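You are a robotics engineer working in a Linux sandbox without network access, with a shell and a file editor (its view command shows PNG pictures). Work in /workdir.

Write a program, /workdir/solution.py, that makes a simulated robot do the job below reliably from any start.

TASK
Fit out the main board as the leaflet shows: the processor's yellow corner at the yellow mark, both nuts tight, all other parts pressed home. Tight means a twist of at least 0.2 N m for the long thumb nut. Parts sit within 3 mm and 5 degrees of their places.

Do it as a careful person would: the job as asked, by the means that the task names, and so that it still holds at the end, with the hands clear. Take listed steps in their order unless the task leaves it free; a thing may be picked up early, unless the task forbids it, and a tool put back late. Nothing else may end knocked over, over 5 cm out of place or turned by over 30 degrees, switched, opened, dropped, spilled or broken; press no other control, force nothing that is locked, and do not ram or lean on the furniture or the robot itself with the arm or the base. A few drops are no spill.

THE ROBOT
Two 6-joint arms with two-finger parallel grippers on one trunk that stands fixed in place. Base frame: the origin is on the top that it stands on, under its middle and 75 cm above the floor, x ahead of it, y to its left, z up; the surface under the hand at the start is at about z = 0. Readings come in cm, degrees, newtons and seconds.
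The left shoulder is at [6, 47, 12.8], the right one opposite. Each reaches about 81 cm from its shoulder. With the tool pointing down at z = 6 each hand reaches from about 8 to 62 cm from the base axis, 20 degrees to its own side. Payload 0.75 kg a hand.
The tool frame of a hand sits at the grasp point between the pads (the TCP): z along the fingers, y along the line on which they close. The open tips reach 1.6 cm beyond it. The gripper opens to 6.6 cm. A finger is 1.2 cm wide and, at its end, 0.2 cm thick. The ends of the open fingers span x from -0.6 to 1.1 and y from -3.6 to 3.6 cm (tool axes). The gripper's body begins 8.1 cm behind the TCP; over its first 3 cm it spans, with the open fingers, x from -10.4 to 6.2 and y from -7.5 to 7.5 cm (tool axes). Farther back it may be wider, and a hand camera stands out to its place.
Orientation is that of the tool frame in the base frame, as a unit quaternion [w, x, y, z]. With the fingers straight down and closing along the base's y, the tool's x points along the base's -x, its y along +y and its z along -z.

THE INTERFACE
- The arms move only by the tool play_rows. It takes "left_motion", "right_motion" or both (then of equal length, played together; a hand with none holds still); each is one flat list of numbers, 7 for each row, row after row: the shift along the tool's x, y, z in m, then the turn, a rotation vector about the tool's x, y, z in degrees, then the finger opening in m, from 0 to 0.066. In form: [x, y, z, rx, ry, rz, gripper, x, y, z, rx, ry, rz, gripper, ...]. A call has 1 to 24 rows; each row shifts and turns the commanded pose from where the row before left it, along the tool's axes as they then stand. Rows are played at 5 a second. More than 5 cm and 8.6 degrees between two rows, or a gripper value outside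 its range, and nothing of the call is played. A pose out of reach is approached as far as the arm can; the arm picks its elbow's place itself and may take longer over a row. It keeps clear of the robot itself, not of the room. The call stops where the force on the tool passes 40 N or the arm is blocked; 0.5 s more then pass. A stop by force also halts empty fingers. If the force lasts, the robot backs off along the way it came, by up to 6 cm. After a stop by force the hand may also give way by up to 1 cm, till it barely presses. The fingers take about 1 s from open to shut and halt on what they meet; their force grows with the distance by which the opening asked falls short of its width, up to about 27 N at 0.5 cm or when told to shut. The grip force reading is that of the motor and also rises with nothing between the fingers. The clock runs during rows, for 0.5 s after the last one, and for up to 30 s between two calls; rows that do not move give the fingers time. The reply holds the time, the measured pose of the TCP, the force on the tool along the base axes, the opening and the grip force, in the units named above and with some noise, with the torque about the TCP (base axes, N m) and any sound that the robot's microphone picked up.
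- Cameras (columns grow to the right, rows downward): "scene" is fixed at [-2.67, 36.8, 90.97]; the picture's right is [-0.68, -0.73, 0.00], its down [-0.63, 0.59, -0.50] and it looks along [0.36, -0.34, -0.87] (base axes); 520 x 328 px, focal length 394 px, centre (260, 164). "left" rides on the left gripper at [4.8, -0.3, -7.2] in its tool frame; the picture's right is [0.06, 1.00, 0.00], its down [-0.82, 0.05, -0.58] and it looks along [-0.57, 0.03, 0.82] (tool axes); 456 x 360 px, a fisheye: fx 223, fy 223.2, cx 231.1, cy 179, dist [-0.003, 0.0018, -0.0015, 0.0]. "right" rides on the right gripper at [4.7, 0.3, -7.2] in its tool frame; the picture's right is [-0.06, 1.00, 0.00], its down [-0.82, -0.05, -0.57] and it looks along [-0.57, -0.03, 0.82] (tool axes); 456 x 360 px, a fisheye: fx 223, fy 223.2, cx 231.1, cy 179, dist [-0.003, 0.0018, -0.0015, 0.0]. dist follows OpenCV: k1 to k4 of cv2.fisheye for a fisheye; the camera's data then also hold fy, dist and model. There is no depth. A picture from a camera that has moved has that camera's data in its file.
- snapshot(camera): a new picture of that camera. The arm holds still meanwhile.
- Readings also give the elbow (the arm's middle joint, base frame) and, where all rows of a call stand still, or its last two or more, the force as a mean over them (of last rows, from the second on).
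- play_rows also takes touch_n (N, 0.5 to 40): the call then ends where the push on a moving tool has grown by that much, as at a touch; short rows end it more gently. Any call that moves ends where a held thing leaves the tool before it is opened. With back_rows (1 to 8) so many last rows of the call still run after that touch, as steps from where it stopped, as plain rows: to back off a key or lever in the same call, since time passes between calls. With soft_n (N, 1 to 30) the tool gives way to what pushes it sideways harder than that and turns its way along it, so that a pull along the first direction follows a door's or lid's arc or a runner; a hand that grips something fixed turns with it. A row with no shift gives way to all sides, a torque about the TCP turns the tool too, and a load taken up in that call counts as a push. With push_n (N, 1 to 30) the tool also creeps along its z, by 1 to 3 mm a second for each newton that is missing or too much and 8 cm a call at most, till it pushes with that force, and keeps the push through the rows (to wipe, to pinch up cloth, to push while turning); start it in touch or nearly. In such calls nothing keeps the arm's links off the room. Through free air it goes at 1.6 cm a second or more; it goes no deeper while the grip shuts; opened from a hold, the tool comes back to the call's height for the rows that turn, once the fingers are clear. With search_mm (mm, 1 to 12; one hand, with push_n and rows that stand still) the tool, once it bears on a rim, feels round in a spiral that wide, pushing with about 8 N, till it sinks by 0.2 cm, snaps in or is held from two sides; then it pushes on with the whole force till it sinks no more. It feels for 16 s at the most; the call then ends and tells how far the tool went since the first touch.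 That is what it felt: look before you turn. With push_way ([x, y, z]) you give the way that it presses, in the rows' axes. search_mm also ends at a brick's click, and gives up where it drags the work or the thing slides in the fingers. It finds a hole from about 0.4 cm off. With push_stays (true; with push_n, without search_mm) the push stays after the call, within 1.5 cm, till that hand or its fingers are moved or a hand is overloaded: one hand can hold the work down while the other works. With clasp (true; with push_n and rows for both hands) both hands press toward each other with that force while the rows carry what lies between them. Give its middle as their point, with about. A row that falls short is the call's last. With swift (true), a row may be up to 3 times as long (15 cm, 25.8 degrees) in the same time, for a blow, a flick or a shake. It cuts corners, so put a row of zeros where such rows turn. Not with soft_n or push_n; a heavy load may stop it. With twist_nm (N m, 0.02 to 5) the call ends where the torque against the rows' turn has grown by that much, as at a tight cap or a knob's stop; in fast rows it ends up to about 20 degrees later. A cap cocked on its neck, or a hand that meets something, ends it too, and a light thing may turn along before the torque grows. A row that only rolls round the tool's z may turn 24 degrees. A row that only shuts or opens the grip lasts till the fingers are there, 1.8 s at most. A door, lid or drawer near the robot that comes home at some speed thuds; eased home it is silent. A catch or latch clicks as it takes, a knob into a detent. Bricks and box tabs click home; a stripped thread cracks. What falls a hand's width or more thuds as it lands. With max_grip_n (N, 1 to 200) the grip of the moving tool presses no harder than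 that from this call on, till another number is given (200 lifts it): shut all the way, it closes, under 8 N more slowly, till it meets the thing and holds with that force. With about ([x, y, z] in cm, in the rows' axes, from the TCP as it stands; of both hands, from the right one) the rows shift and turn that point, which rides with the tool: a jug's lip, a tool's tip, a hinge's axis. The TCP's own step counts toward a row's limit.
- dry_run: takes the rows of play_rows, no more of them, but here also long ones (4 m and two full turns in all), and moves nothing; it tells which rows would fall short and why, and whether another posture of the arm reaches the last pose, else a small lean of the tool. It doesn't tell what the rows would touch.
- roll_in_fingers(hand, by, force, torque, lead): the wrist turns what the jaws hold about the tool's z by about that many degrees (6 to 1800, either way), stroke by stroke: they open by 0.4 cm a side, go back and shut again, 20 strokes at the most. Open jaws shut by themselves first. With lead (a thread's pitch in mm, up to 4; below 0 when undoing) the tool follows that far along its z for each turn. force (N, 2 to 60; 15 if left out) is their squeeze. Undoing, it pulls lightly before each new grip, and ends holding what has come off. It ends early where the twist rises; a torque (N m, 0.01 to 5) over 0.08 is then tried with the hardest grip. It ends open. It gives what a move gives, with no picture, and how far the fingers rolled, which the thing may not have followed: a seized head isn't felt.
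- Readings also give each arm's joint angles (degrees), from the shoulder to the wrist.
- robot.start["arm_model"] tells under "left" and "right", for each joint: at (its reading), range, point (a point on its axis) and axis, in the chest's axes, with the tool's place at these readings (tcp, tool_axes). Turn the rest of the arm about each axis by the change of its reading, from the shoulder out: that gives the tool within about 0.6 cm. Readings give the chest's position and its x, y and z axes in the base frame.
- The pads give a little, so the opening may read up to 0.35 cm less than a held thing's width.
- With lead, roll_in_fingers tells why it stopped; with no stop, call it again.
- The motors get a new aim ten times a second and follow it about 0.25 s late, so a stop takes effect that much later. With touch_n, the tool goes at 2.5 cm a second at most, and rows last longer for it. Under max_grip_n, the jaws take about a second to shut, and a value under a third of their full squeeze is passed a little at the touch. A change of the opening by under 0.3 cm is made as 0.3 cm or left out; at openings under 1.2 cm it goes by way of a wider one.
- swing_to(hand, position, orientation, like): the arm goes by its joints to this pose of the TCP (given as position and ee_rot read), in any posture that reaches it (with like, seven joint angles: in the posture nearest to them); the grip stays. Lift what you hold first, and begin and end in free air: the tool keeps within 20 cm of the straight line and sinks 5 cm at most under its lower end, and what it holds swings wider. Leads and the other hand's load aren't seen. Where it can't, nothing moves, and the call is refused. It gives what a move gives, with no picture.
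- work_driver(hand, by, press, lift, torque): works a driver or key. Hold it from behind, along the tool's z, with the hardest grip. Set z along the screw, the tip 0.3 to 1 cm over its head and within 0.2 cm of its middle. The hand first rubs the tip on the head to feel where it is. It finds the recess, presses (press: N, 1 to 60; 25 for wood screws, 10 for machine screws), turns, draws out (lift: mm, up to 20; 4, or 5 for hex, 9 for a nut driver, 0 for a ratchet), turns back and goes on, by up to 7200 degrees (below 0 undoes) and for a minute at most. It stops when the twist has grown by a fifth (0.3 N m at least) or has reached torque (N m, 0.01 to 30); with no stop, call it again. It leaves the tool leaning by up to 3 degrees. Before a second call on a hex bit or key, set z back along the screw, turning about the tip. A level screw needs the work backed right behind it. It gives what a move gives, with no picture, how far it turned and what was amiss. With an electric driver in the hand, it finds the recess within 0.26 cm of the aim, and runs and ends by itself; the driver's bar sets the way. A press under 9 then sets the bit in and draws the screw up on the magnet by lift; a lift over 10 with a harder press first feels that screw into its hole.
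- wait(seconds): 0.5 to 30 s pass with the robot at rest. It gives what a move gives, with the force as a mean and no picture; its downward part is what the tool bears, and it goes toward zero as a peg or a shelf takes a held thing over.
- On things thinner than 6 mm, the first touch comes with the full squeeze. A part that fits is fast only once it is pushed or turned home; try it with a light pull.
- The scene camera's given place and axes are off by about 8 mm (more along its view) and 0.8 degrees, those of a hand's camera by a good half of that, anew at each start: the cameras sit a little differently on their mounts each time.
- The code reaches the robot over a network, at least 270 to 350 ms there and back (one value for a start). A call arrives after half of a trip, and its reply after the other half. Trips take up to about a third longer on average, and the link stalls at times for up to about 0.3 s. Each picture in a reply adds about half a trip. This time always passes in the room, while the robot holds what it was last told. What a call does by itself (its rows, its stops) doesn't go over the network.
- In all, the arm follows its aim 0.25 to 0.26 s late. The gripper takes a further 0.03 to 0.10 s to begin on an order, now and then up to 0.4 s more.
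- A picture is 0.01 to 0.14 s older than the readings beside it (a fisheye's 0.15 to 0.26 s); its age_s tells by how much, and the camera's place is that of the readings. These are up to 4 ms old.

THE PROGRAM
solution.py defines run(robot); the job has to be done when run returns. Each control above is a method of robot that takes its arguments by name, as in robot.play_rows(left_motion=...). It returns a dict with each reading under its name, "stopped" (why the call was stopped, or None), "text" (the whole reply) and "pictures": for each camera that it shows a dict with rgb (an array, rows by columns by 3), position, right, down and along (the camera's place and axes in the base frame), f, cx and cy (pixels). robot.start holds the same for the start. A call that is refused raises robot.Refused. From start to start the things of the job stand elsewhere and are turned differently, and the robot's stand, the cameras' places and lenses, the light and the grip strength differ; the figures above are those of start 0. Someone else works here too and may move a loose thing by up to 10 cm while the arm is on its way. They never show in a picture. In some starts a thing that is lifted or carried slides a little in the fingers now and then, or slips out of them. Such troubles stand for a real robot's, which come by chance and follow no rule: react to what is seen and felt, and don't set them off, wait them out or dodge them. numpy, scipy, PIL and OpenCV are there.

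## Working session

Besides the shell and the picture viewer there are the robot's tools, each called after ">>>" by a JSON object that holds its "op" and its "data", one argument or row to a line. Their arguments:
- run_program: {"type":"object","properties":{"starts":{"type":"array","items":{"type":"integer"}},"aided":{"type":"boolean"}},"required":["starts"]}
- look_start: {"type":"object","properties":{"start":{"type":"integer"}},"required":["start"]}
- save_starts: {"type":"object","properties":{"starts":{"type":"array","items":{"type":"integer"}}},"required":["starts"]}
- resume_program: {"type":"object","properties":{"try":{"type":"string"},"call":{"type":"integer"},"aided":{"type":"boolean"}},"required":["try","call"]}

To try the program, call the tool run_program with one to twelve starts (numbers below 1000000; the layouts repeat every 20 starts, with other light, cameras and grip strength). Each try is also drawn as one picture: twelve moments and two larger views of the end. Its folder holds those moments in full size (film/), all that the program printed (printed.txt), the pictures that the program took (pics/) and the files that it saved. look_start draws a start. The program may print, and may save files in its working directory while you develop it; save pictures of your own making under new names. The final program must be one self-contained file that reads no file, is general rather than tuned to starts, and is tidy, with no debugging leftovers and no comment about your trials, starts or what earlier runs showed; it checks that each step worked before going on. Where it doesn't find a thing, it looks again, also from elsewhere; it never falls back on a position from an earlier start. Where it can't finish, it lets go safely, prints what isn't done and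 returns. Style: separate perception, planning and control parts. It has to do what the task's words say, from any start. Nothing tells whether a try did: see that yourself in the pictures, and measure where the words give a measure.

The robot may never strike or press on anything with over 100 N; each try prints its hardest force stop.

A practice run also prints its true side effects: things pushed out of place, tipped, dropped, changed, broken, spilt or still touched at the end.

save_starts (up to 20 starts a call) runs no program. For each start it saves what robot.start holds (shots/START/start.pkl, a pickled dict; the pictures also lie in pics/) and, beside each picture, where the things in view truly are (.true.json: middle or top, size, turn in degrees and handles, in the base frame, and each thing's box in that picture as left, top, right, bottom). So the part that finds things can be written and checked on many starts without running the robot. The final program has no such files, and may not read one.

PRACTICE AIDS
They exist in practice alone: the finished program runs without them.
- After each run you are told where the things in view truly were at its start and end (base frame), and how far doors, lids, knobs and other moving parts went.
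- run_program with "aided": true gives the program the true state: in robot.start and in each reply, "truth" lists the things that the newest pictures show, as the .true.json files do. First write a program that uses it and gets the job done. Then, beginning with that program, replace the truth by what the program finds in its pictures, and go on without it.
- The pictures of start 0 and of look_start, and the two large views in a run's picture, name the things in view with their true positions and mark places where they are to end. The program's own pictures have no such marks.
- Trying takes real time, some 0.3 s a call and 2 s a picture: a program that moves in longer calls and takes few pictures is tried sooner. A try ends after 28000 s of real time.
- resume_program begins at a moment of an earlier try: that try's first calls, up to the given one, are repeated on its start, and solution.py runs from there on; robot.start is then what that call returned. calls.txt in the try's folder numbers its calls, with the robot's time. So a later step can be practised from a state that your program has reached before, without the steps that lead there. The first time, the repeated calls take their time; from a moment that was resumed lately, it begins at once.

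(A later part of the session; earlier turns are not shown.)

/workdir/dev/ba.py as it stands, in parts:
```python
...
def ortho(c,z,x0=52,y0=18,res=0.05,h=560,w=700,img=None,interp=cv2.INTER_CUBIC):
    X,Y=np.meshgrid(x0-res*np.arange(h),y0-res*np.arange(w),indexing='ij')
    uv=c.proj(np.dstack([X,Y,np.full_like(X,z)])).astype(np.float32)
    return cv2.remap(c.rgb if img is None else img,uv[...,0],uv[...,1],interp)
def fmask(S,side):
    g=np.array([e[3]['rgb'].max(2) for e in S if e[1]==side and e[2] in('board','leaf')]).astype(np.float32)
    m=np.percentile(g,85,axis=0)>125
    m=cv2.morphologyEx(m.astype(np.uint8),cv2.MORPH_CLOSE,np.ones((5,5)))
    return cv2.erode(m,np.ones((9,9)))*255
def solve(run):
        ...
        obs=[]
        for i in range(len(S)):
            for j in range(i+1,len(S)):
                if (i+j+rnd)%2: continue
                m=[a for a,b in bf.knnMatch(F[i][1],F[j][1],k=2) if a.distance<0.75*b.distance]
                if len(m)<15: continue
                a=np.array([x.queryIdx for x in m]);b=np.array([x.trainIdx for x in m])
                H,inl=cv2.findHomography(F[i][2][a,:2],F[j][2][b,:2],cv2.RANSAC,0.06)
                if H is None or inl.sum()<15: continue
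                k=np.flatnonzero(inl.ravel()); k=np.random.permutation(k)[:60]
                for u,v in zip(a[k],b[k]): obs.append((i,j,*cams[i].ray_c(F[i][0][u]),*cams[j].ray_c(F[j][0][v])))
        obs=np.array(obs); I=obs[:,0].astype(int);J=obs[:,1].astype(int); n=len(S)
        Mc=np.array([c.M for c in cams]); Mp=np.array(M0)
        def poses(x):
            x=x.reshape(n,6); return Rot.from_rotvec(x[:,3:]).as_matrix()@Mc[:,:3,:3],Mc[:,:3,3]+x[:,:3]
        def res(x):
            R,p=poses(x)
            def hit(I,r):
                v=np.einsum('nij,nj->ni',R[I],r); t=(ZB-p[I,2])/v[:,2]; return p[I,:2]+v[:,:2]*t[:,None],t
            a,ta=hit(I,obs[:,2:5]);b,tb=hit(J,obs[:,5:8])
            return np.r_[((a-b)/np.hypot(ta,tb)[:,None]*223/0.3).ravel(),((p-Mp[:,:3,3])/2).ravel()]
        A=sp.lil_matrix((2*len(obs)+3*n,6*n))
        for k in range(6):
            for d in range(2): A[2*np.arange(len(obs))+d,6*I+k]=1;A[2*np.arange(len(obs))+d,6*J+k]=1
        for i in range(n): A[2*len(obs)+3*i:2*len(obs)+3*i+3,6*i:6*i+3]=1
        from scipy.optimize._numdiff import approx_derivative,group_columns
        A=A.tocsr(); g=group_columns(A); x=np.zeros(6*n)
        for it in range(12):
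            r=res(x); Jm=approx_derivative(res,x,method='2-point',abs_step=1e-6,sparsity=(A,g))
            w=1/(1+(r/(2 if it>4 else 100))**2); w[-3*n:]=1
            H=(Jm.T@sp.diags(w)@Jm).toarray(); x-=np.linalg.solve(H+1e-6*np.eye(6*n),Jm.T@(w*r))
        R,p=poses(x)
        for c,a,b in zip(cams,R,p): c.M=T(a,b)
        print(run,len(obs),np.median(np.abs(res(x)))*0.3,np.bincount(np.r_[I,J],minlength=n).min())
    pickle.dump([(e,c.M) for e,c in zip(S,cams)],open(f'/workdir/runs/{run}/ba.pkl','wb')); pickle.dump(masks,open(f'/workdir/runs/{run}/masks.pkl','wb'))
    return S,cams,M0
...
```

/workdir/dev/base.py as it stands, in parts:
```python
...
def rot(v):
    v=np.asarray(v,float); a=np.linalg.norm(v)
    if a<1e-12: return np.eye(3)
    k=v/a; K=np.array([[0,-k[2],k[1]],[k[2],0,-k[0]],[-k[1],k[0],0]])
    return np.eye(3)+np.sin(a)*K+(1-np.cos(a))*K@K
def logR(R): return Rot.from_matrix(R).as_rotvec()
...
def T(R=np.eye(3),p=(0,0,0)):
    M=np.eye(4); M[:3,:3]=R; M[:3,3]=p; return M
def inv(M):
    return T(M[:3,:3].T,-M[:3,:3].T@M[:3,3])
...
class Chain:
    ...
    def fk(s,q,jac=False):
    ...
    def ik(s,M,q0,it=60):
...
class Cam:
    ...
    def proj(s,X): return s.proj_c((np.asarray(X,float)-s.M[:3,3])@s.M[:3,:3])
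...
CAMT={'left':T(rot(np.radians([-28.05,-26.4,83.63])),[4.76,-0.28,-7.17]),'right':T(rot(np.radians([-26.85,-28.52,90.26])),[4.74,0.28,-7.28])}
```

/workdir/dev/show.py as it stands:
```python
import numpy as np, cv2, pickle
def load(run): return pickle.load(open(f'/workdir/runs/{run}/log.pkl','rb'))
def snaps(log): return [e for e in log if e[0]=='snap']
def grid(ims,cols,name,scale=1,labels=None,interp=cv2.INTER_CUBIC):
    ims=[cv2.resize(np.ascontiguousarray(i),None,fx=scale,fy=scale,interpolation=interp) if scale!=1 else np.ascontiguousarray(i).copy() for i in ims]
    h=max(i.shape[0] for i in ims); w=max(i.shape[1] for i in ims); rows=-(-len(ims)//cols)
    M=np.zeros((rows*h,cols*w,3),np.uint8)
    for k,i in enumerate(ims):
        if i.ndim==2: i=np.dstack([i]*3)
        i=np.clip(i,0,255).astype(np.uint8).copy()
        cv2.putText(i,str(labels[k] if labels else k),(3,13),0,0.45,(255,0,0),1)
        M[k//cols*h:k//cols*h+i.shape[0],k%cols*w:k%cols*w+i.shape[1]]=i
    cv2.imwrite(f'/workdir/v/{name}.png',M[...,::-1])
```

View /workdir/v/a.png

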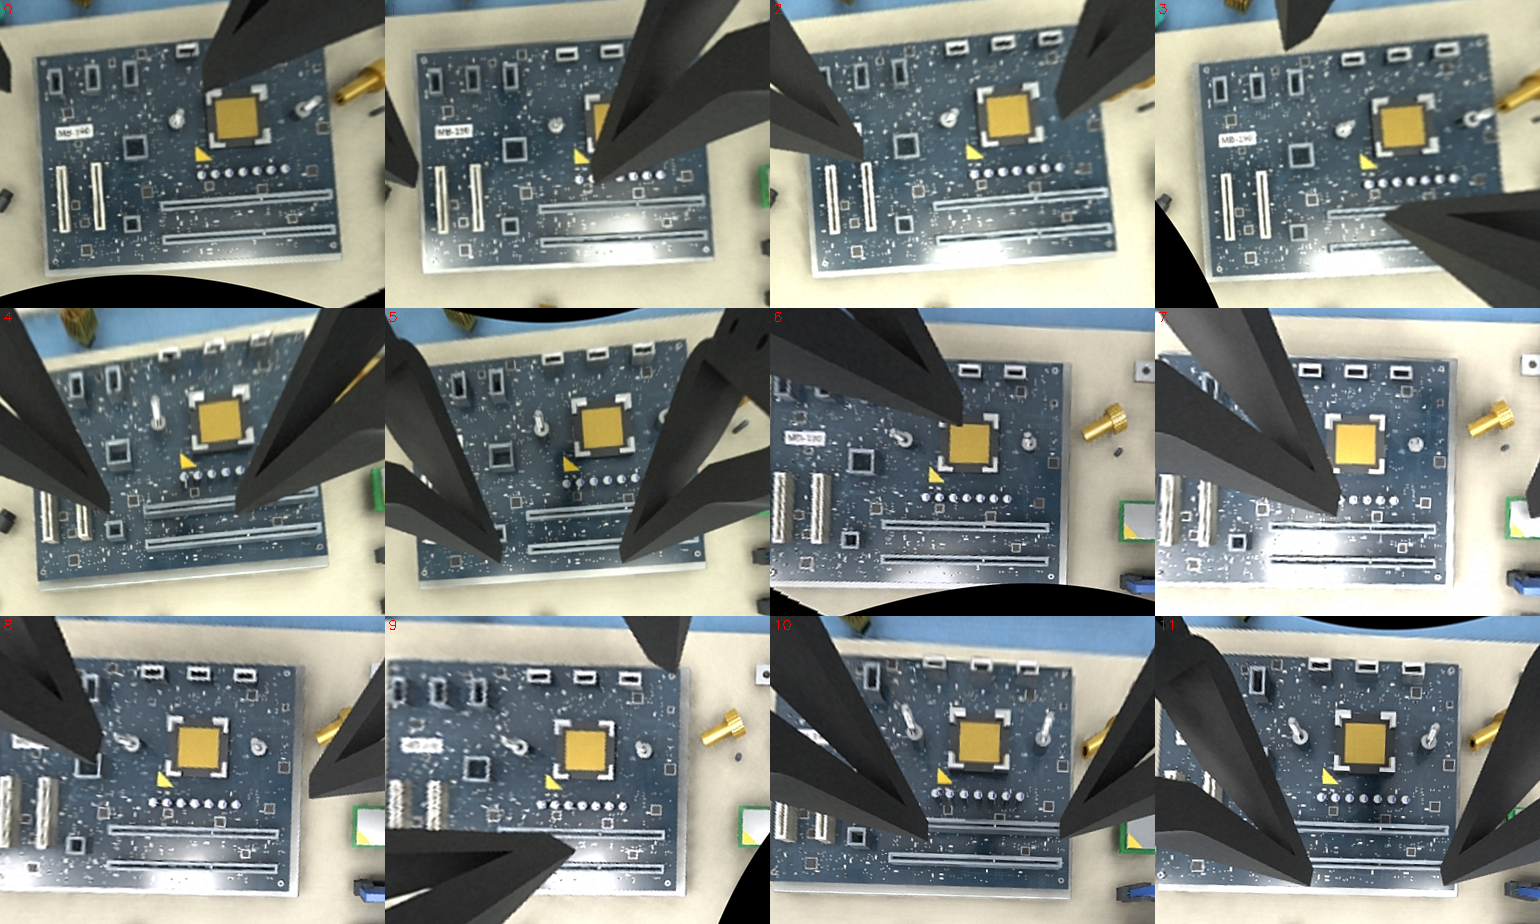

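```bash
cd /workdir && python3 - <<'EOF'
s=open('dev/ba.py').read()
s=s.replace("if H is None or inl.sum()<15: continue","""if H is None or inl.sum()<15: continue
                if np.abs(F[i][2][a,:2]-F[j][2][b,:2])[inl.ravel()>0].max()>(6 if rnd==0 else 1): continue""")
s=s.replace("np.r_[((a-b)/np.hypot(ta,tb)[:,None]*223/0.3).ravel(),((p-Mp[:,:3,3])/2).ravel()]","np.r_[((a-b)/np.hypot(ta,tb)[:,None]*223/0.3).ravel(),((p-Mp[:,:3,3])/1).ravel()]")
s=s.replace("for it in range(12):","for it in range(24):").replace("w=1/(1+(r/(2 if it>4 else 100))**2)","w=1/(1+(r/max(1.5,30*0.7**it))**2)")
s=s.replace("x-=np.linalg.solve(H+1e-6*np.eye(6*n),Jm.T@(w*r))","x-=np.linalg.solve(H+np.diag(np.tile([1,1,1,400,400,400],n))*(1000*0.5**it),Jm.T@(w*r))")
s=s.replace("m=np.percentile(g,85,axis=0)>125","m=np.percentile(g,90,axis=0)>120")
open('dev/ba.py','w').write(s)
EOF
time python3 dev/ba.py 003_start0 003_start1 003_start2
```

```text
003_start0 3915 0.12829807087837447 0
003_start0 4003 0.12349305781280198 0
l [52. 28. 60. -0. 93. 52.] [-0.67  0.62  0.03] [ 3.65 -1.58 -4.29]
l [ 44.  50.  24.  25. 124.  56.] [-0.42  0.17  0.2 ] [ 2.47 -0.94 -3.62]
l [42. 23. 74. 29. 79. 41.] [-0.69  0.79 -0.27] [ 2.93 -2.23 -5.09]
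l [ 61.  18.  79. -23.  72.  66.] [-0.7   0.69 -0.35] [ 4.63 -2.03 -4.06]
l [53. 27. 60. -0. 93. -7.] [0.23 1.24 0.39] [ 3.7  -1.94 -4.27]
l [ 53.  28.  59.  -0.  93. 112.] [-0.56 -0.38 -0.16] [ 2.97 -1.32 -4.33]
l [ 44.  21.  72.  21.  81. -70.] [ 1.25  1.18 -0.17] [ 2.84 -2.67 -4.6 ]
l [62. 33. 66. -0. 81. 62.] [-0.96  0.51 -0.61] [ 3.46 -1.88 -4.91]
l [ 53.  49.  43.  24. 106.  56.] [-0.75  0.24 -0.32] [ 1.99 -1.36 -4.6 ]
l [52. 27. 83. 30. 63. 43.] [-1.08  0.72 -0.82] [ 2.65 -2.27 -5.76]
l [ 71.  27.  80. -26.  67.  80.] [-0.93  0.56 -0.87] [ 4.25 -2.23 -4.55]
l [62. 33. 66. -0. 81.  2.] [-0.04  1.03 -0.23] [ 3.65 -2.17 -4.9 ]
l [ 62.  33.  66.  -0.  81. 122.] [-0.99 -0.53 -0.76] [ 2.82 -1.8  -4.93]
l [ 55.  25.  82.  22.  64. -65.] [ 0.84  0.9  -0.68] [ 2.99 -2.95 -5.35]
l [50. 34. 66. -0. 80. 50.] [-0.38  0.69 -0.45] [ 3.66 -1.06 -4.96]
l [ 42.  57.  29.  22. 116.  48.] [-0.19  0.28 -0.18] [ 2.36 -0.9  -4.22]
l [39. 32. 77. 30. 70. 32.] [-0.51  0.87 -0.69] [ 2.73 -1.72 -5.68]
l [ 58.  26.  85. -25.  58.  68.] [-0.46  0.77 -0.82] [ 4.62 -1.63 -4.74]
l [ 50.  34.  66.  -0.  80. -10.] [ 0.44  1.22 -0.08] [ 3.96 -1.78 -4.93]
l [ 50.  34.  66.   0.  80. 109.] [-0.44 -0.34 -0.7 ] [ 3.13 -1.22 -4.96]
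l [ 42.  30.  77.  23.  70. -77.] [ 1.35  1.15 -0.71] [ 2.74 -2.45 -5.29]
r [52. 27. 60.  0. 93. 52.] [ 0.44 -0.87 -0.26] [-1.44 -0.76  0.52]
r [ 44.  51.  23.  25. 124.  56.] [ 0.31 -0.87 -0.37] [-0.99 -0.91  0.37]
r [42. 22. 74. 29. 79. 41.] [ 0.35 -0.85 -0.53] [-1.23 -0.57  0.97]
r [ 61.  18.  79. -23.  72.  66.] [ 0.4  -0.86 -0.36] [-1.71 -1.45  0.43]
r [53. 28. 60. -0. 93. -7.] [ 0.6  -0.78 -0.17] [-1.09 -0.19  0.58]
r [ 52.  28.  60.   0.  93. 112.] [ 0.33 -0.64 -0.32] [-2.42 -0.71  0.49]
r [ 44.  21.  73.  21.  80. -70.] [ 0. -0.  0.] [-1.22  0.63  1.04]
r [62. 33. 66.  0. 81. 62.] [ 0.21 -0.54 -0.72] [-1.3  -0.91  0.84]
r [ 53.  48.  43.  24. 106.  56.] [ 0.15 -0.49 -0.78] [-0.97 -0.84  0.87]
r [52. 27. 84. 30. 63. 43.] [-0.02 -0.55 -1.04] [-0.89 -0.65  1.29]
r [ 71.  27.  80. -26.  67.  80.] [ 0.29 -0.49 -0.65] [-1.46 -1.34  0.57]
r [62. 33. 66. -0. 81.  2.] [ 0.36 -0.4  -0.57] [-1.14 -0.46  0.86]
r [ 62.  33.  66.  -0.  81. 122.] [-0.02 -0.44 -0.88] [-1.99 -1.18  0.86]
r [ 54.  25.  82.  21.  64. -65.] [ 0.07 -0.46 -1.14] [ 0.27 -0.58  1.15]
r [50. 34. 67.  0. 80. 49.] [ 0.52 -0.91 -0.78] [-1.55 -0.87  0.86]
r [ 42.  56.  31.  22. 115.  47.] [ 0.61 -0.82 -0.77] [-1.23 -0.38  0.74]
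r [39. 31. 78. 30. 70. 32.] [ 0.37 -0.87 -1.05] [-1.08 -0.64  1.33]
r [ 58.  26.  85. -24.  59.  68.] [ 0.22 -0.79 -0.97] [-2.41 -2.7   0.64]
r [ 50.  34.  66.  -0.  80. -10.] [0. 0. 0.] [-1.24  0.07  0.55]
r [ 50.  34.  66.  -0.  80. 109.] [ 0.49 -0.77 -0.86] [-2.09 -0.31  0.7 ]
r [ 42.  30.  77.  23.  70. -78.] [0. 0. 0.] [0. 0. 0.]
003_start1 4704 0.12712450329161912 0
003_start1 3347 0.12134242888544179 0
003_start2 3802 0.12191480153164383 0
003_start2 3744 0.12198832943034829 0
real	1m52.503s
user	2m30.374s
sys	0m1.138s
```

```bash
cd /workdir && cat > dev/kfit.py <<'EOF'
import sys; sys.path.insert(0,'/workdir/dev')
from base import *
from show import *
from scipy.optimize import least_squares
np.set_printoptions(precision=2,suppress=True,linewidth=170)
def grav(ch,q):
    M,J,P=ch.fk(q,True); W=J[3:].T
    coms=[(1,0.5*(P[1]+P[2]),0.8),(2,0.5*(P[2]+P[3]),0.35),(3,0.5*(P[3]+P[4]),0.4),(4,P[5],0.1),(5,M[:3,3]+M[:3,:3]@np.array([-0.8,0,-11]),0.7)]
    tau=np.zeros(6)
    for k,c,m in coms:
        for j in range(k+1): tau[j]+=W[j]@np.cross((c-P[j])/100,[0,0,-9.81*m])
    return tau
def fit(run,verbose=True,use=('base','off','comp','cam')):
    D=pickle.load(open(f'/workdir/runs/{run}/ba.pkl','rb')); st=pickle.load(open(f'/workdir/shots/{run.split("start")[1]}/start.pkl','rb'))
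    for side in ['left','right']:
        ch=Chain(st['arm_model'][side],np.array(st['chest position']))
        E=[(e,M) for e,M in D if e[1]==side and np.linalg.norm(M[:3,3]-e[3]['position'])>0.02]
        Q=[ch.ik(Cam(e[3]).M@inv(CAMT[side]),e[4]['q'])[0] for e,M in E]; G=[grav(ch,q) for q in Q]
        sig=np.r_[[1]*3,[.05]*3,[.05]*6,[.01,.01,.01,.03,.03,.03],[.5]*3,[.01]*3,[.01]*6,0.05]
        for nm,sl in [('base',slice(0,6)),('off',slice(6,12)),('comp',slice(12,18)),('cam',slice(18,24)),('back',slice(24,30))]:
            if nm not in use: sig[sl]=1e-7
        def pred(x,q,g):
            B=T(np.eye(3),ch.pt[0])@T(rot(x[3:6]),x[:3])@T(np.eye(3),-ch.pt[0])
            return B@ch.fk(q+x[6:12]+x[12:18]*g+x[24:30]*np.tanh(g/0.02))@CAMT[side]@T(rot(x[21:24]),x[18:21])
        def err(x):
            o=[]
            for (e,M),q,g in zip(E,Q,G):
                P=pred(x,q,g); p=np.array([38,2,2.])+(M[:3,3]-[38,2,2.])*(1+x[30])
                o.append(np.r_[p-P[:3,3],np.degrees(logR(M[:3,:3]@P[:3,:3].T))])
            return np.array(o)
        r=least_squares(lambda u:np.r_[(err(u*sig)/[.05,.05,.05,.15,.15,.15]).ravel(),u],np.zeros(31),loss='soft_l1'); x=r.x*sig
        e=err(x); print(run,side,len(E),'rms',np.sqrt((e**2).mean(0)),'med',np.median(np.abs(e),0))
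        if verbose: print('  base',x[:3],np.degrees(x[3:6]),'off',np.degrees(x[6:12]),'comp',np.degrees(x[12:18]),'\n  cam',x[18:21],np.degrees(x[21:24]),'back',np.degrees(x[24:30]),'scale',x[30].round(4))
        if verbose>1:
            for a,g,q in zip(e,G,Q): print(a,g,np.degrees(q).round())
if __name__=='__main__':
    for run in ['003_start0','003_start1','003_start2']:
        fit(run,True,('off','comp','cam','back','base'))
    fit('003_start0',2,('off','comp','cam','back','base'))
EOF
time python3 dev/kfit.py
```

```text
003_start0 left 21 rms [0.04 0.03 0.02 0.13 0.11 0.06] med [0.03 0.02 0.01 0.08 0.08 0.03]
  base [ 1.17  0.06 -0.98] [ 0.29 -0.44 -0.72] off [ 0.72  0.15  1.43 -2.96  0.96 -2.95] comp [-0.    0.   -0.3  -0.18  0.14  0.01] 
  cam [ 0.09 -0.42 -0.53] [0.39 0.2  0.24] back [ 0.    0.01  0.05  0.03 -0.    0.12] scale -0.0533
003_start0 right 18 rms [0.1  0.05 0.09 0.3  0.42 0.09] med [0.05 0.02 0.03 0.07 0.15 0.06]
  base [ 0.23  0.17 -1.27] [-0.65  0.62 -0.06] off [-0.06 -0.04  0.38 -1.34  1.16 -0.68] comp [-0.   -0.08 -0.18 -0.99 -0.15 -0.04] 
  cam [-0.09  0.12  0.22] [-0.55  0.18  0.1 ] back [ 0.   -0.    0.02  0.01  0.   -0.11] scale -0.052
003_start1 left 21 rms [0.07 0.1  0.05 0.33 0.24 0.15] med [0.02 0.04 0.02 0.13 0.08 0.03]
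  base [-0.8  -0.55 -1.02] [-0.18  0.04  0.77] off [-0.77  0.5  -0.88  0.84 -0.1  -2.83] comp [ 0.    0.01 -0.01  0.29 -0.04  0.04] 
  cam [-0.11 -0.34  0.92] [-0.56 -0.37 -0.11] back [-0.    0.02 -0.03  0.    0.03  0.14] scale -0.0715
003_start1 right 19 rms [0.08 0.25 0.12 0.76 0.18 0.08] med [0.03 0.02 0.01 0.07 0.07 0.04]
  base [ 0.65 -0.64 -1.39] [-0.96  0.7   0.58] off [ 0.58 -1.12  0.6  -0.3  -2.    1.88] comp [ 0.   -0.02 -0.22 -0.58 -0.32  0.  ] 
  cam [-0.05  0.21 -0.1 ] [ 0.05 -0.04  0.06] back [ 0.   -0.04  0.02 -0.04 -0.03  0.07] scale -0.0669
003_start2 left 21 rms [0.06 0.03 0.02 0.11 0.25 0.04] med [0.02 0.02 0.01 0.05 0.08 0.03]
  base [-1.69 -1.42 -1.  ] [0.59 0.27 1.37] off [-1.37 -0.41  1.18  0.01  1.    0.61] comp [-0.   -0.01 -0.32 -0.22  0.02  0.02] 
  cam [0.08 0.37 0.33] [ 0.32 -0.09 -0.1 ] back [ 0.   -0.02  0.04 -0.02  0.01  0.05] scale -0.0611
003_start2 right 19 rms [0.24 0.28 0.16 0.89 0.56 0.16] med [0.05 0.02 0.03 0.1  0.11 0.04]
  base [ 1.78 -1.46 -1.31] [-0.85  0.01  1.29] off [ 1.29 -0.33  1.04  0.11 -2.15  1.69] comp [ 0.   -0.02 -0.23 -0.46 -0.16 -0.03] 
  cam [-0.15  0.3  -0.06] [ 0.03 -0.    0.09] back [ 0.   -0.01  0.04 -0.11 -0.04 -0.11] scale -0.0575
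003_start0 left 21 rms [0.04 0.03 0.02 0.13 0.11 0.06] med [0.03 0.02 0.01 0.08 0.08 0.03]
  base [ 1.17  0.06 -0.98] [ 0.29 -0.44 -0.72] off [ 0.72  0.15  1.43 -2.96  0.96 -2.95] comp [-0.    0.   -0.3  -0.18  0.14  0.01] 
  cam [ 0.09 -0.42 -0.53] [0.39 0.2  0.24] back [ 0.    0.01  0.05  0.03 -0.    0.12] scale -0.0533
[-0.06  0.    0.04  0.01 -0.2  -0.03] [ 0.    7.39  3.71  0.05  0.04 -0.  ] [52. 28. 59. -0. 93. 52.]
[-0.08  0.   -0.03  0.19  0.08  0.17] [ 0.    8.5   3.33 -0.21 -0.15  0.  ] [ 44.  51.  23.  25. 124.  56.]
[-0.04  0.   -0.02  0.04 -0.17 -0.03] [ 0.    7.01  3.76 -0.3   0.07  0.02] [41. 23. 74. 29. 79. 41.]
[-0.07 -0.01 -0.02  0.08 -0.07 -0.06] [ 0.    6.71  3.81  0.31  0.14 -0.  ] [ 61.  18.  79. -23.  72.  66.]
[-0.02  0.04  0.02 -0.14 -0.06  0.01] [ 0.    7.38  3.73 -0.01  0.06 -0.  ] [53. 27. 60. -0. 93. -8.]
[-0.02  0.06  0.06 -0.16  0.01 -0.06] [ 0.    7.34  3.65  0.05 -0.02 -0.  ] [ 53.  28.  59.  -0.  93. 112.]
[ 0.04  0.08 -0.02 -0.3   0.11  0.09] [ 0.    6.92  3.77 -0.31  0.08  0.  ] [ 44.  21.  72.  21.  81. -70.]
[ 0.01 -0.02 -0.01  0.1  -0.06 -0.03] [ 0.    7.72  3.66  0.05  0.02 -0.  ] [62. 33. 66. -0. 81. 62.]
[ 0.01 -0.01  0.01 -0.04  0.06  0.05] [ 0.    8.55  3.49 -0.24 -0.17 -0.  ] [ 53.  49.  43.  24. 106.  56.]
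[ 0.04 -0.04 -0.01  0.12  0.08 -0.03] [ 0.    7.2   3.61 -0.26  0.08  0.02] [52. 27. 83. 30. 63. 43.]
[ 0.04  0.02 -0.01  0.05  0.15 -0.09] [ 0.    7.25  3.63  0.32  0.06 -0.  ] [ 71.  27.  80. -26.  67.  80.]
[ 0.02 -0.04 -0.01  0.1   0.13 -0.01] [ 0.    7.77  3.69  0.01  0.05 -0.  ] [62. 33. 66. -0. 81.  2.]
[-0.03  0.03  0.01 -0.05 -0.02 -0.05] [ 0.    7.7   3.6   0.05 -0.03  0.  ] [ 62.  33.  66.  -0.  81. 122.]
[ 0.02 -0.04  0.01  0.17  0.19  0.02] [ 0.    7.16  3.67 -0.27  0.11  0.  ] [ 55.  25.  82.  22.  64. -65.]
[ 0.08 -0.02  0.02  0.01  0.13 -0.02] [ 0.    7.79  3.65  0.04  0.03 -0.  ] [50. 34. 66. -0. 80. 50.]
[-0.03 -0.02 -0.    0.08 -0.07  0.09] [ 0.    8.85  3.44 -0.2  -0.21 -0.  ] [ 42.  57.  29.  22. 116.  48.]
[ 0.05 -0.02  0.01 -0.    0.02 -0.02] [ 0.    7.54  3.57 -0.29  0.02  0.02] [39. 32. 77. 30. 70. 32.]
[ 0.01 -0.01  0.01 -0.04  0.1  -0.06] [ 0.    7.14  3.62  0.28  0.12 -0.  ] [ 58.  26.  85. -25.  58.  68.]
[-0.03 -0.03  0.02  0.08 -0.11  0.01] [ 0.    7.81  3.67 -0.01  0.05 -0.  ] [ 50.  34.  66.  -0.  80. -10.]
[-0.    0.03 -0.   -0.05 -0.08 -0.03] [ 0.    7.76  3.6   0.05 -0.02 -0.  ] [ 50.  34.  66.  -0.  80. 109.]
[ 0.02  0.05 -0.05 -0.3   0.05  0.04] [ 0.    7.44  3.61 -0.3   0.04  0.  ] [ 42.  30.  76.  23.  70. -77.]
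003_start0 right 18 rms [0.1  0.05 0.09 0.3  0.42 0.09] med [0.05 0.02 0.03 0.07 0.15 0.06]
  base [ 0.23  0.17 -1.27] [-0.65  0.62 -0.06] off [-0.06 -0.04  0.38 -1.34  1.16 -0.68] comp [-0.   -0.08 -0.18 -0.99 -0.15 -0.04] 
  cam [-0.09  0.12  0.22] [-0.55  0.18  0.1 ] back [ 0.   -0.    0.02  0.01  0.   -0.11] scale -0.052
[ 0.   -0.01  0.06  0.11  0.07  0.  ] [ 0.    7.36  3.71  0.04  0.03 -0.  ] [52. 27. 60. -0. 93. 52.]
[-0.13 -0.1  -0.01  0.17 -0.24 -0.23] [ 0.    8.5   3.34 -0.22 -0.16  0.  ] [ 44.  51.  24.  25. 123.  55.]
[ 0.05  0.02  0.03 -0.05  0.15 -0.01] [ 0.    6.99  3.75 -0.3   0.07  0.02] [42. 22. 74. 28. 79. 41.]
[-0.08 -0.02 -0.03  0.08 -0.16  0.08] [ 0.    6.69  3.82  0.3   0.14 -0.  ] [ 61.  18.  79. -23.  72.  66.]
[0.05 0.01 0.   0.02 0.2  0.07] [ 0.    7.39  3.73 -0.    0.05 -0.  ] [53. 27. 60. -0. 93. -7.]
[ 0.    0.11  0.11 -0.29 -0.   -0.02] [ 0.    7.32  3.65  0.05 -0.02  0.  ] [ 52.  28.  60.  -0.  93. 112.]
[ 0.06 -0.02  0.01  0.05  0.09  0.04] [ 0.    7.72  3.65  0.05  0.02 -0.  ] [62. 33. 66.  0. 81. 61.]
[-0.01 -0.01 -0.03 -0.03 -0.14 -0.05] [ 0.    8.54  3.49 -0.24 -0.17 -0.  ] [ 53.  48.  43.  24. 106.  56.]
[ 0.01  0.01 -0.03  0.08  0.1   0.06] [ 0.    7.19  3.6  -0.26  0.08  0.02] [52. 27. 84. 30. 63. 43.]
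[ 0.1  -0.03  0.03  0.06  0.15 -0.02] [ 0.    7.23  3.63  0.32  0.06 -0.  ] [ 71.  27.  80. -26.  67.  80.]
[ 0.06  0.05  0.02 -0.21  0.09  0.08] [ 0.    7.76  3.68  0.    0.05 -0.  ] [62. 33. 66. -0. 81.  2.]
[-0.05 -0.03 -0.04 -0.05 -0.32  0.07] [ 0.    7.71  3.6   0.05 -0.03 -0.  ] [ 62.  33.  66.  -0.  81. 122.]
[-0.16 -0.07 -0.34  1.05 -0.71 -0.14] [ 0.    7.15  3.67 -0.27  0.11  0.  ] [ 55.  25.  82.  21.  64. -65.]
[-0.02 -0.02  0.02 -0.   -0.09  0.02] [ 0.    7.76  3.64  0.04  0.03 -0.  ] [50. 34. 67.  0. 80. 49.]
[ 0.03  0.01 -0.   -0.11  0.2  -0.04] [ 0.    8.82  3.44 -0.21 -0.21  0.  ] [ 42.  55.  32.  21. 114.  47.]
[-0.02  0.05 -0.01 -0.02 -0.04  0.12] [ 0.    7.5   3.56 -0.29  0.02  0.02] [39. 31. 78. 30. 70. 32.]
[-0.34  0.06 -0.13 -0.56 -1.48 -0.06] [ 0.    7.14  3.62  0.28  0.12 -0.  ] [ 58.  26.  85. -24.  59.  68.]
[ 0.06  0.    0.06  0.04  0.34 -0.12] [ 0.    7.75  3.6   0.05 -0.02 -0.  ] [ 50.  34.  66.  -0.  80. 109.]
real	0m13.747s
user	0m13.831s
sys	0m0.080s
```

```bash
cd /workdir && cat > dev/kfit2.py <<'EOF'
import sys; sys.path.insert(0,'/workdir/dev')
from kfit import *
def fit(run):
    D=pickle.load(open(f'/workdir/runs/{run}/ba.pkl','rb')); st=pickle.load(open(f'/workdir/shots/{run.split("start")[1]}/start.pkl','rb'))
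    ch={s:Chain(st['arm_model'][s],np.array(st['chest position'])) for s in ['left','right']}
    E=[(e,M) for e,M in D if np.linalg.norm(M[:3,3]-e[3]['position'])>0.02]
    Q=[ch[e[1]].ik(Cam(e[3]).M@inv(CAMT[e[1]]),e[4]['q'])[0] for e,M in E]; G=[grav(ch[e[1]],q) for (e,M),q in zip(E,Q)]
    sig=np.r_[np.tile(np.r_[[.03]*6,[.003,.003,.003,.02,.02,.02],[.4]*3,[.007]*3,[.003]*6],2),[2,2,2,.1,.1]]
    def pred(x,side,q,g):
        x=x[:24] if side=='left' else x[24:48]
        return ch[side].fk(q+x[:6]+x[6:12]*g+x[18:24]*np.tanh(g/0.02))@CAMT[side]@T(rot(x[15:18]),x[12:15])
    def gauge(x,M):
        R=rot([0,0,x[51]]); c=np.array([38,2,2.]); return T(R@M[:3,:3],c+x[48:51]+R@(M[:3,3]-c)*(1+x[52]))
    def err(x):
        o=[]
        for (e,M),q,g in zip(E,Q,G):
            P=pred(x,e[1],q,g); M=gauge(x,M)
            o.append(np.r_[M[:3,3]-P[:3,3],np.degrees(logR(M[:3,:3]@P[:3,:3].T))])
        return np.array(o)
    r=least_squares(lambda u:np.r_[(err(u*sig)/[.04,.04,.04,.12,.12,.12]).ravel(),u],np.zeros(53),loss='soft_l1'); x=r.x*sig
    e=err(x); print(run,'med',np.median(np.abs(e),0),'gauge',x[48:51],np.degrees(x[51]).round(2),x[52].round(4))
    for y in x[:24],x[24:48]: print('  off',np.degrees(y[:6]),'comp',np.degrees(y[6:12]),'cam',y[12:15],np.degrees(y[15:18]),'back',np.degrees(y[18:24]))
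    good=np.abs(e[:,3:]).max(1)<0.4
    pickle.dump(([(e_,gauge(x,M)) for (e_,M),g in zip(E,good) if g],2+x[50]),open(f'/workdir/runs/{run}/ba2.pkl','wb'))
if __name__=='__main__':
  for run in ['003_start0','003_start1','003_start2']: fit(run)
EOF
time python3 dev/kfit2.py
cat > /tmp/t.py <<'EOF'
import sys; sys.path.insert(0,'/workdir/dev')
from ba import *
ims=[]
for run in ['003_start0','003_start1','003_start2']:
    D,zb=pickle.load(open(f'/workdir/runs/{run}/ba2.pkl','rb')); masks=pickle.load(open(f'/workdir/runs/{run}/masks.pkl','rb'))
    st=[]
    for e,M in D:
        c=Cam(e[3],M); o=ortho(c,zb,x0=50,y0=17,res=0.025,h=1000,w=1240).astype(np.float32); m=ortho(c,zb,x0=50,y0=17,res=0.025,h=1000,w=1240,img=masks[e[1]],interp=cv2.INTER_NEAREST)
        X,Y=np.meshgrid(50-0.025*np.arange(1000),17-0.025*np.arange(1240),indexing='ij')
        d2=(X-M[0,3])**2+(Y-M[1,3])**2; h=M[2,3]-zb
        w=(m>0)*(h/(d2+h*h))**3*(h*h/(d2+h*h))**4
        st.append((o*w[...,None],w)); st=[(sum(a for a,b in st),sum(b for a,b in st))]
    ims.append(st[0][0]/(st[0][1][...,None]+1e-20))
grid(ims[1:2],1,'a'); grid(ims,3,'b',0.5)
EOF
python3 /tmp/t.py
```

```text
003_start0 med [0.05 0.02 0.05 0.1  0.13 0.05] gauge [-0.72  0.18  0.99] 0.39 -0.0516
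  off [ 1.1   0.34  0.48 -3.4   0.97 -2.82] comp [-0.   -0.01 -0.07 -0.28  0.35  0.12] cam [ 0.09 -0.39 -0.58] [0.36 0.27 0.31] back [ 0.    0.    0.   -0.   -0.02  0.14]
  off [ 0.45  1.01 -0.35 -1.21  1.   -0.52] comp [-0.   -0.07 -0.   -0.37  0.27 -0.13] cam [-0.09  0.05  0.31] [-0.54  0.18  0.09] back [-0.    0.01 -0.   -0.02 -0.   -0.14]
003_start1 med [0.03 0.03 0.02 0.12 0.08 0.04] gauge [0.05 0.02 1.19] -0.92 -0.0689
  off [-0.63  0.15 -0.73  0.92  0.05 -2.78] comp [-0.    0.03 -0.06  0.15  0.07  0.14] cam [-0.11 -0.31  0.84] [-0.52 -0.41 -0.1 ] back [ 0.    0.   -0.01 -0.01  0.01  0.16]
  off [ 0.23 -0.16  0.34 -0.25 -2.18  1.85] comp [ 0.   -0.   -0.07 -0.19 -0.69 -0.  ] cam [-0.04  0.14  0.04] [-0.01 -0.05  0.05] back [ 0.   -0.    0.    0.01  0.02  0.  ]
003_start2 med [0.02 0.03 0.04 0.08 0.07 0.05] gauge [0.07 0.32 1.03] -2.09 -0.0591
  off [-0.64 -0.09  0.48 -0.14  1.03  0.62] comp [ 0.    0.01 -0.1   0.1  -0.01  0.1 ] cam [0.07 0.36 0.33] [ 0.32 -0.07 -0.09] back [-0.   -0.    0.   -0.02  0.    0.1 ]
  off [ 0.58  0.81  0.16 -0.19 -2.41  1.78] comp [-0.   -0.04  0.01 -0.28 -0.37 -0.14] cam [-0.13  0.25  0.01] [-0.08 -0.09  0.03] back [ 0.    0.01  0.   -0.11 -0.02 -0.16]
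real	0m17.644s
user	0m22.692s
sys	0m0.072s
```

View /workdir/v/a.png

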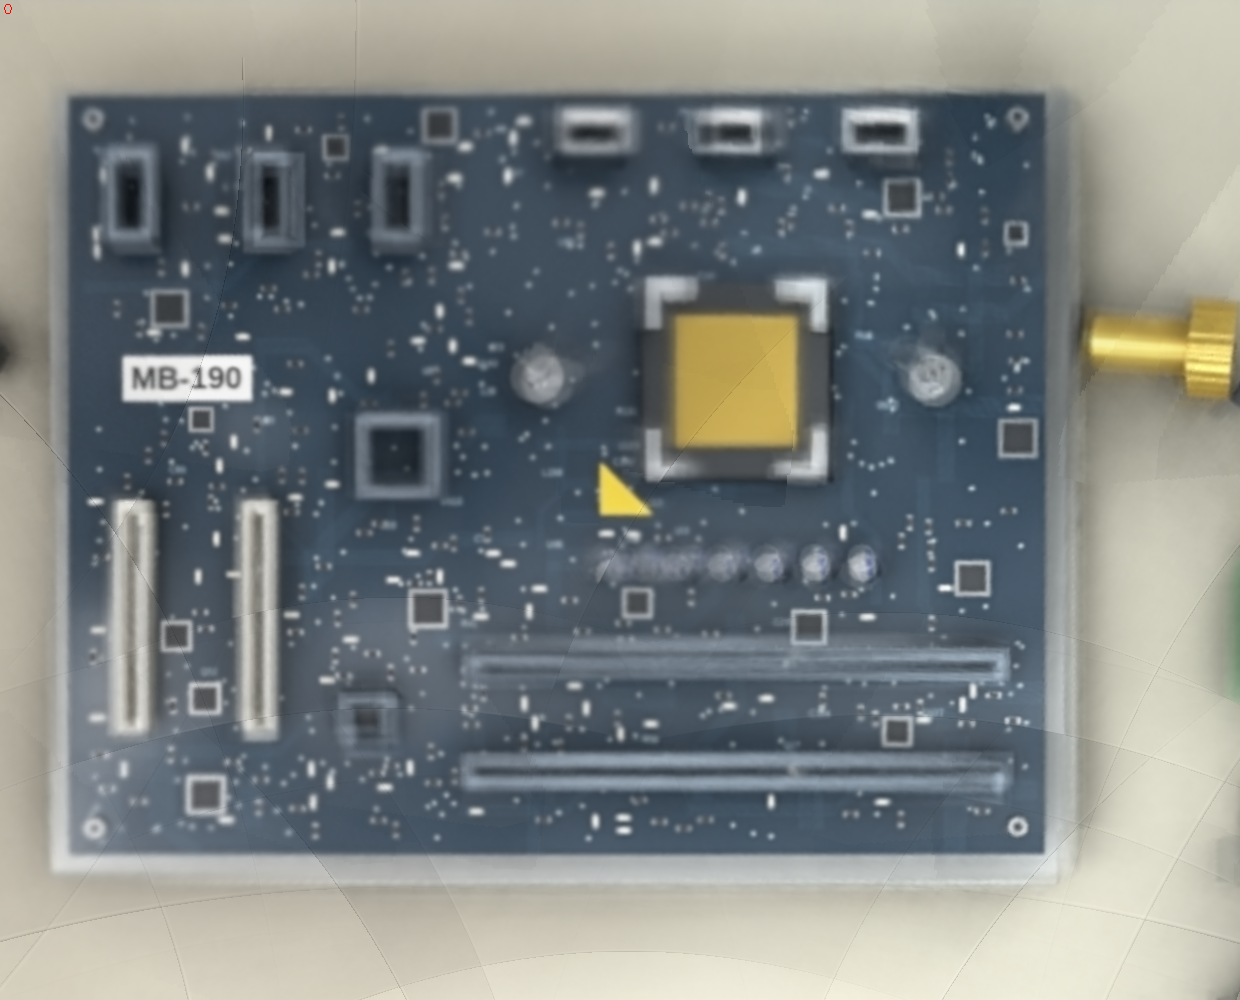

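View /workdir/v/b.png

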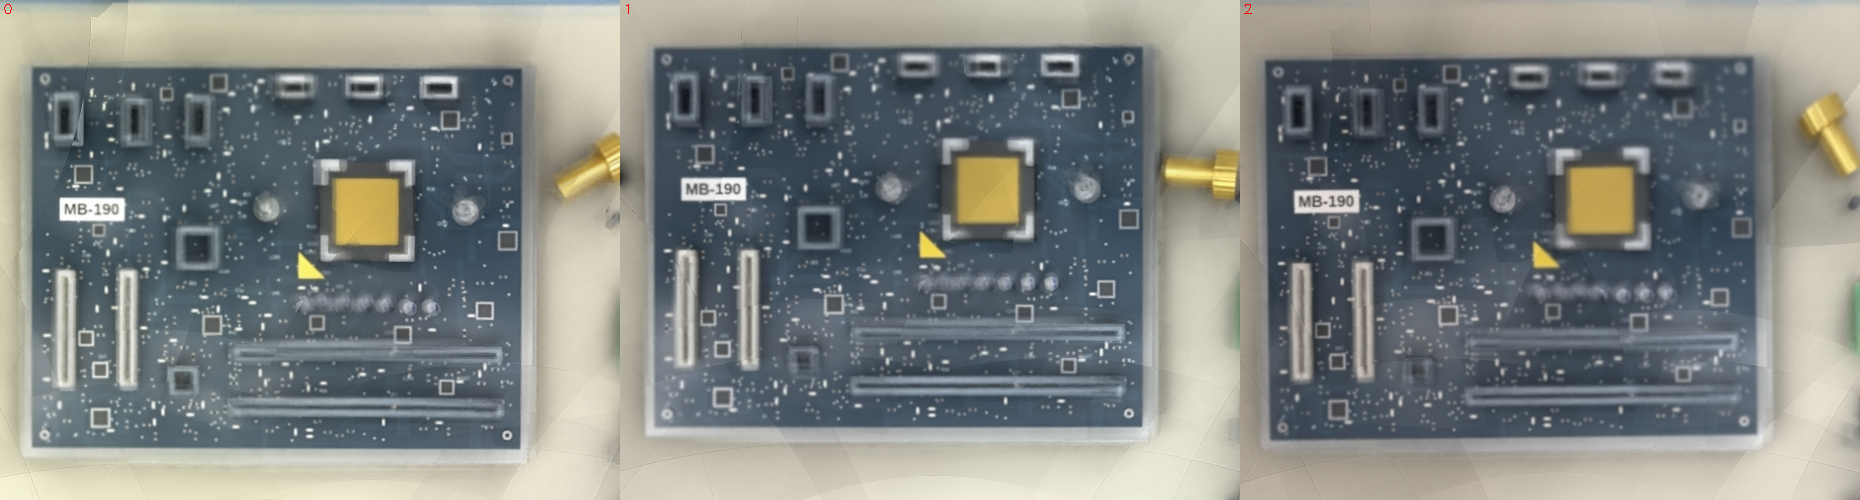

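```bash
cd /workdir && cat >> dev/show.py <<'EOF'
def lookat(c,X,half=2.0,n=240,up=(0,0,1),interp=cv2.INTER_CUBIC):
    """virtual pinhole crop around X"""
    X=np.asarray(X,float); a=X-c.M[:3,3]; a/=np.linalg.norm(a); u=np.array(up,float)
    if abs(a@u)>0.97: u=np.array([1.,0,0])
    r=np.cross(a,u); r/=np.linalg.norm(r); d=np.cross(a,r); g=np.linspace(-half,half,n)
    P=X+g[None,:,None]*r+g[:,None,None]*d; uv=c.proj(P).astype(np.float32)
    return cv2.remap(c.rgb,uv[...,0],uv[...,1],interp)
EOF
cat > /tmp/t.py <<'EOF'
import sys; sys.path.insert(0,'/workdir/dev')
from ba import *
run='003_start1'
D,zb=pickle.load(open(f'/workdir/runs/{run}/ba2.pkl','rb')); masks=pickle.load(open(f'/workdir/runs/{run}/masks.pkl','rb'))
print(zb)
def W(u,v): return np.array([50-0.025*v,17-0.025*u,zb+0.4])
ims=[]
for (u,v),h in [((400,198),2),((878,130),2),((398,455),2),((737,380),3.5),((933,378),2.5),((258,520),2),((790,665),2)]:
    X=W(u,v); C=[]
    for e,M in D:
        c=Cam(e[3],M); uv=c.proj(X+np.array([[0,0,0],[1,1,0],[-1,-1,0],[1,-1,0],[-1,1,0]])).astype(int)
        if (uv<0).any() or (uv>=[456,360]).any() or not masks[e[1]][uv[:,1],uv[:,0]].all(): continue
        d=np.linalg.norm(X-M[:3,3]); el=np.degrees(np.arcsin((M[2,3]-X[2])/d)); C.append((d*(1 if e[1]=='right' else 1.3),el,c))
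    C.sort(key=lambda a:a[0]); lo=[c for c in C if c[1]<58][:2]; hi=[c for c in C if c[1]>=58][:2]
    ims.append([lookat(c[2],X,h) for c in (hi+lo+C)[:4]])
grid([ims[j][i] for i in range(4) for j in range(7)],7,'a')
EOF
python3 /tmp/t.py
```

```text
3.1932136505671354
```

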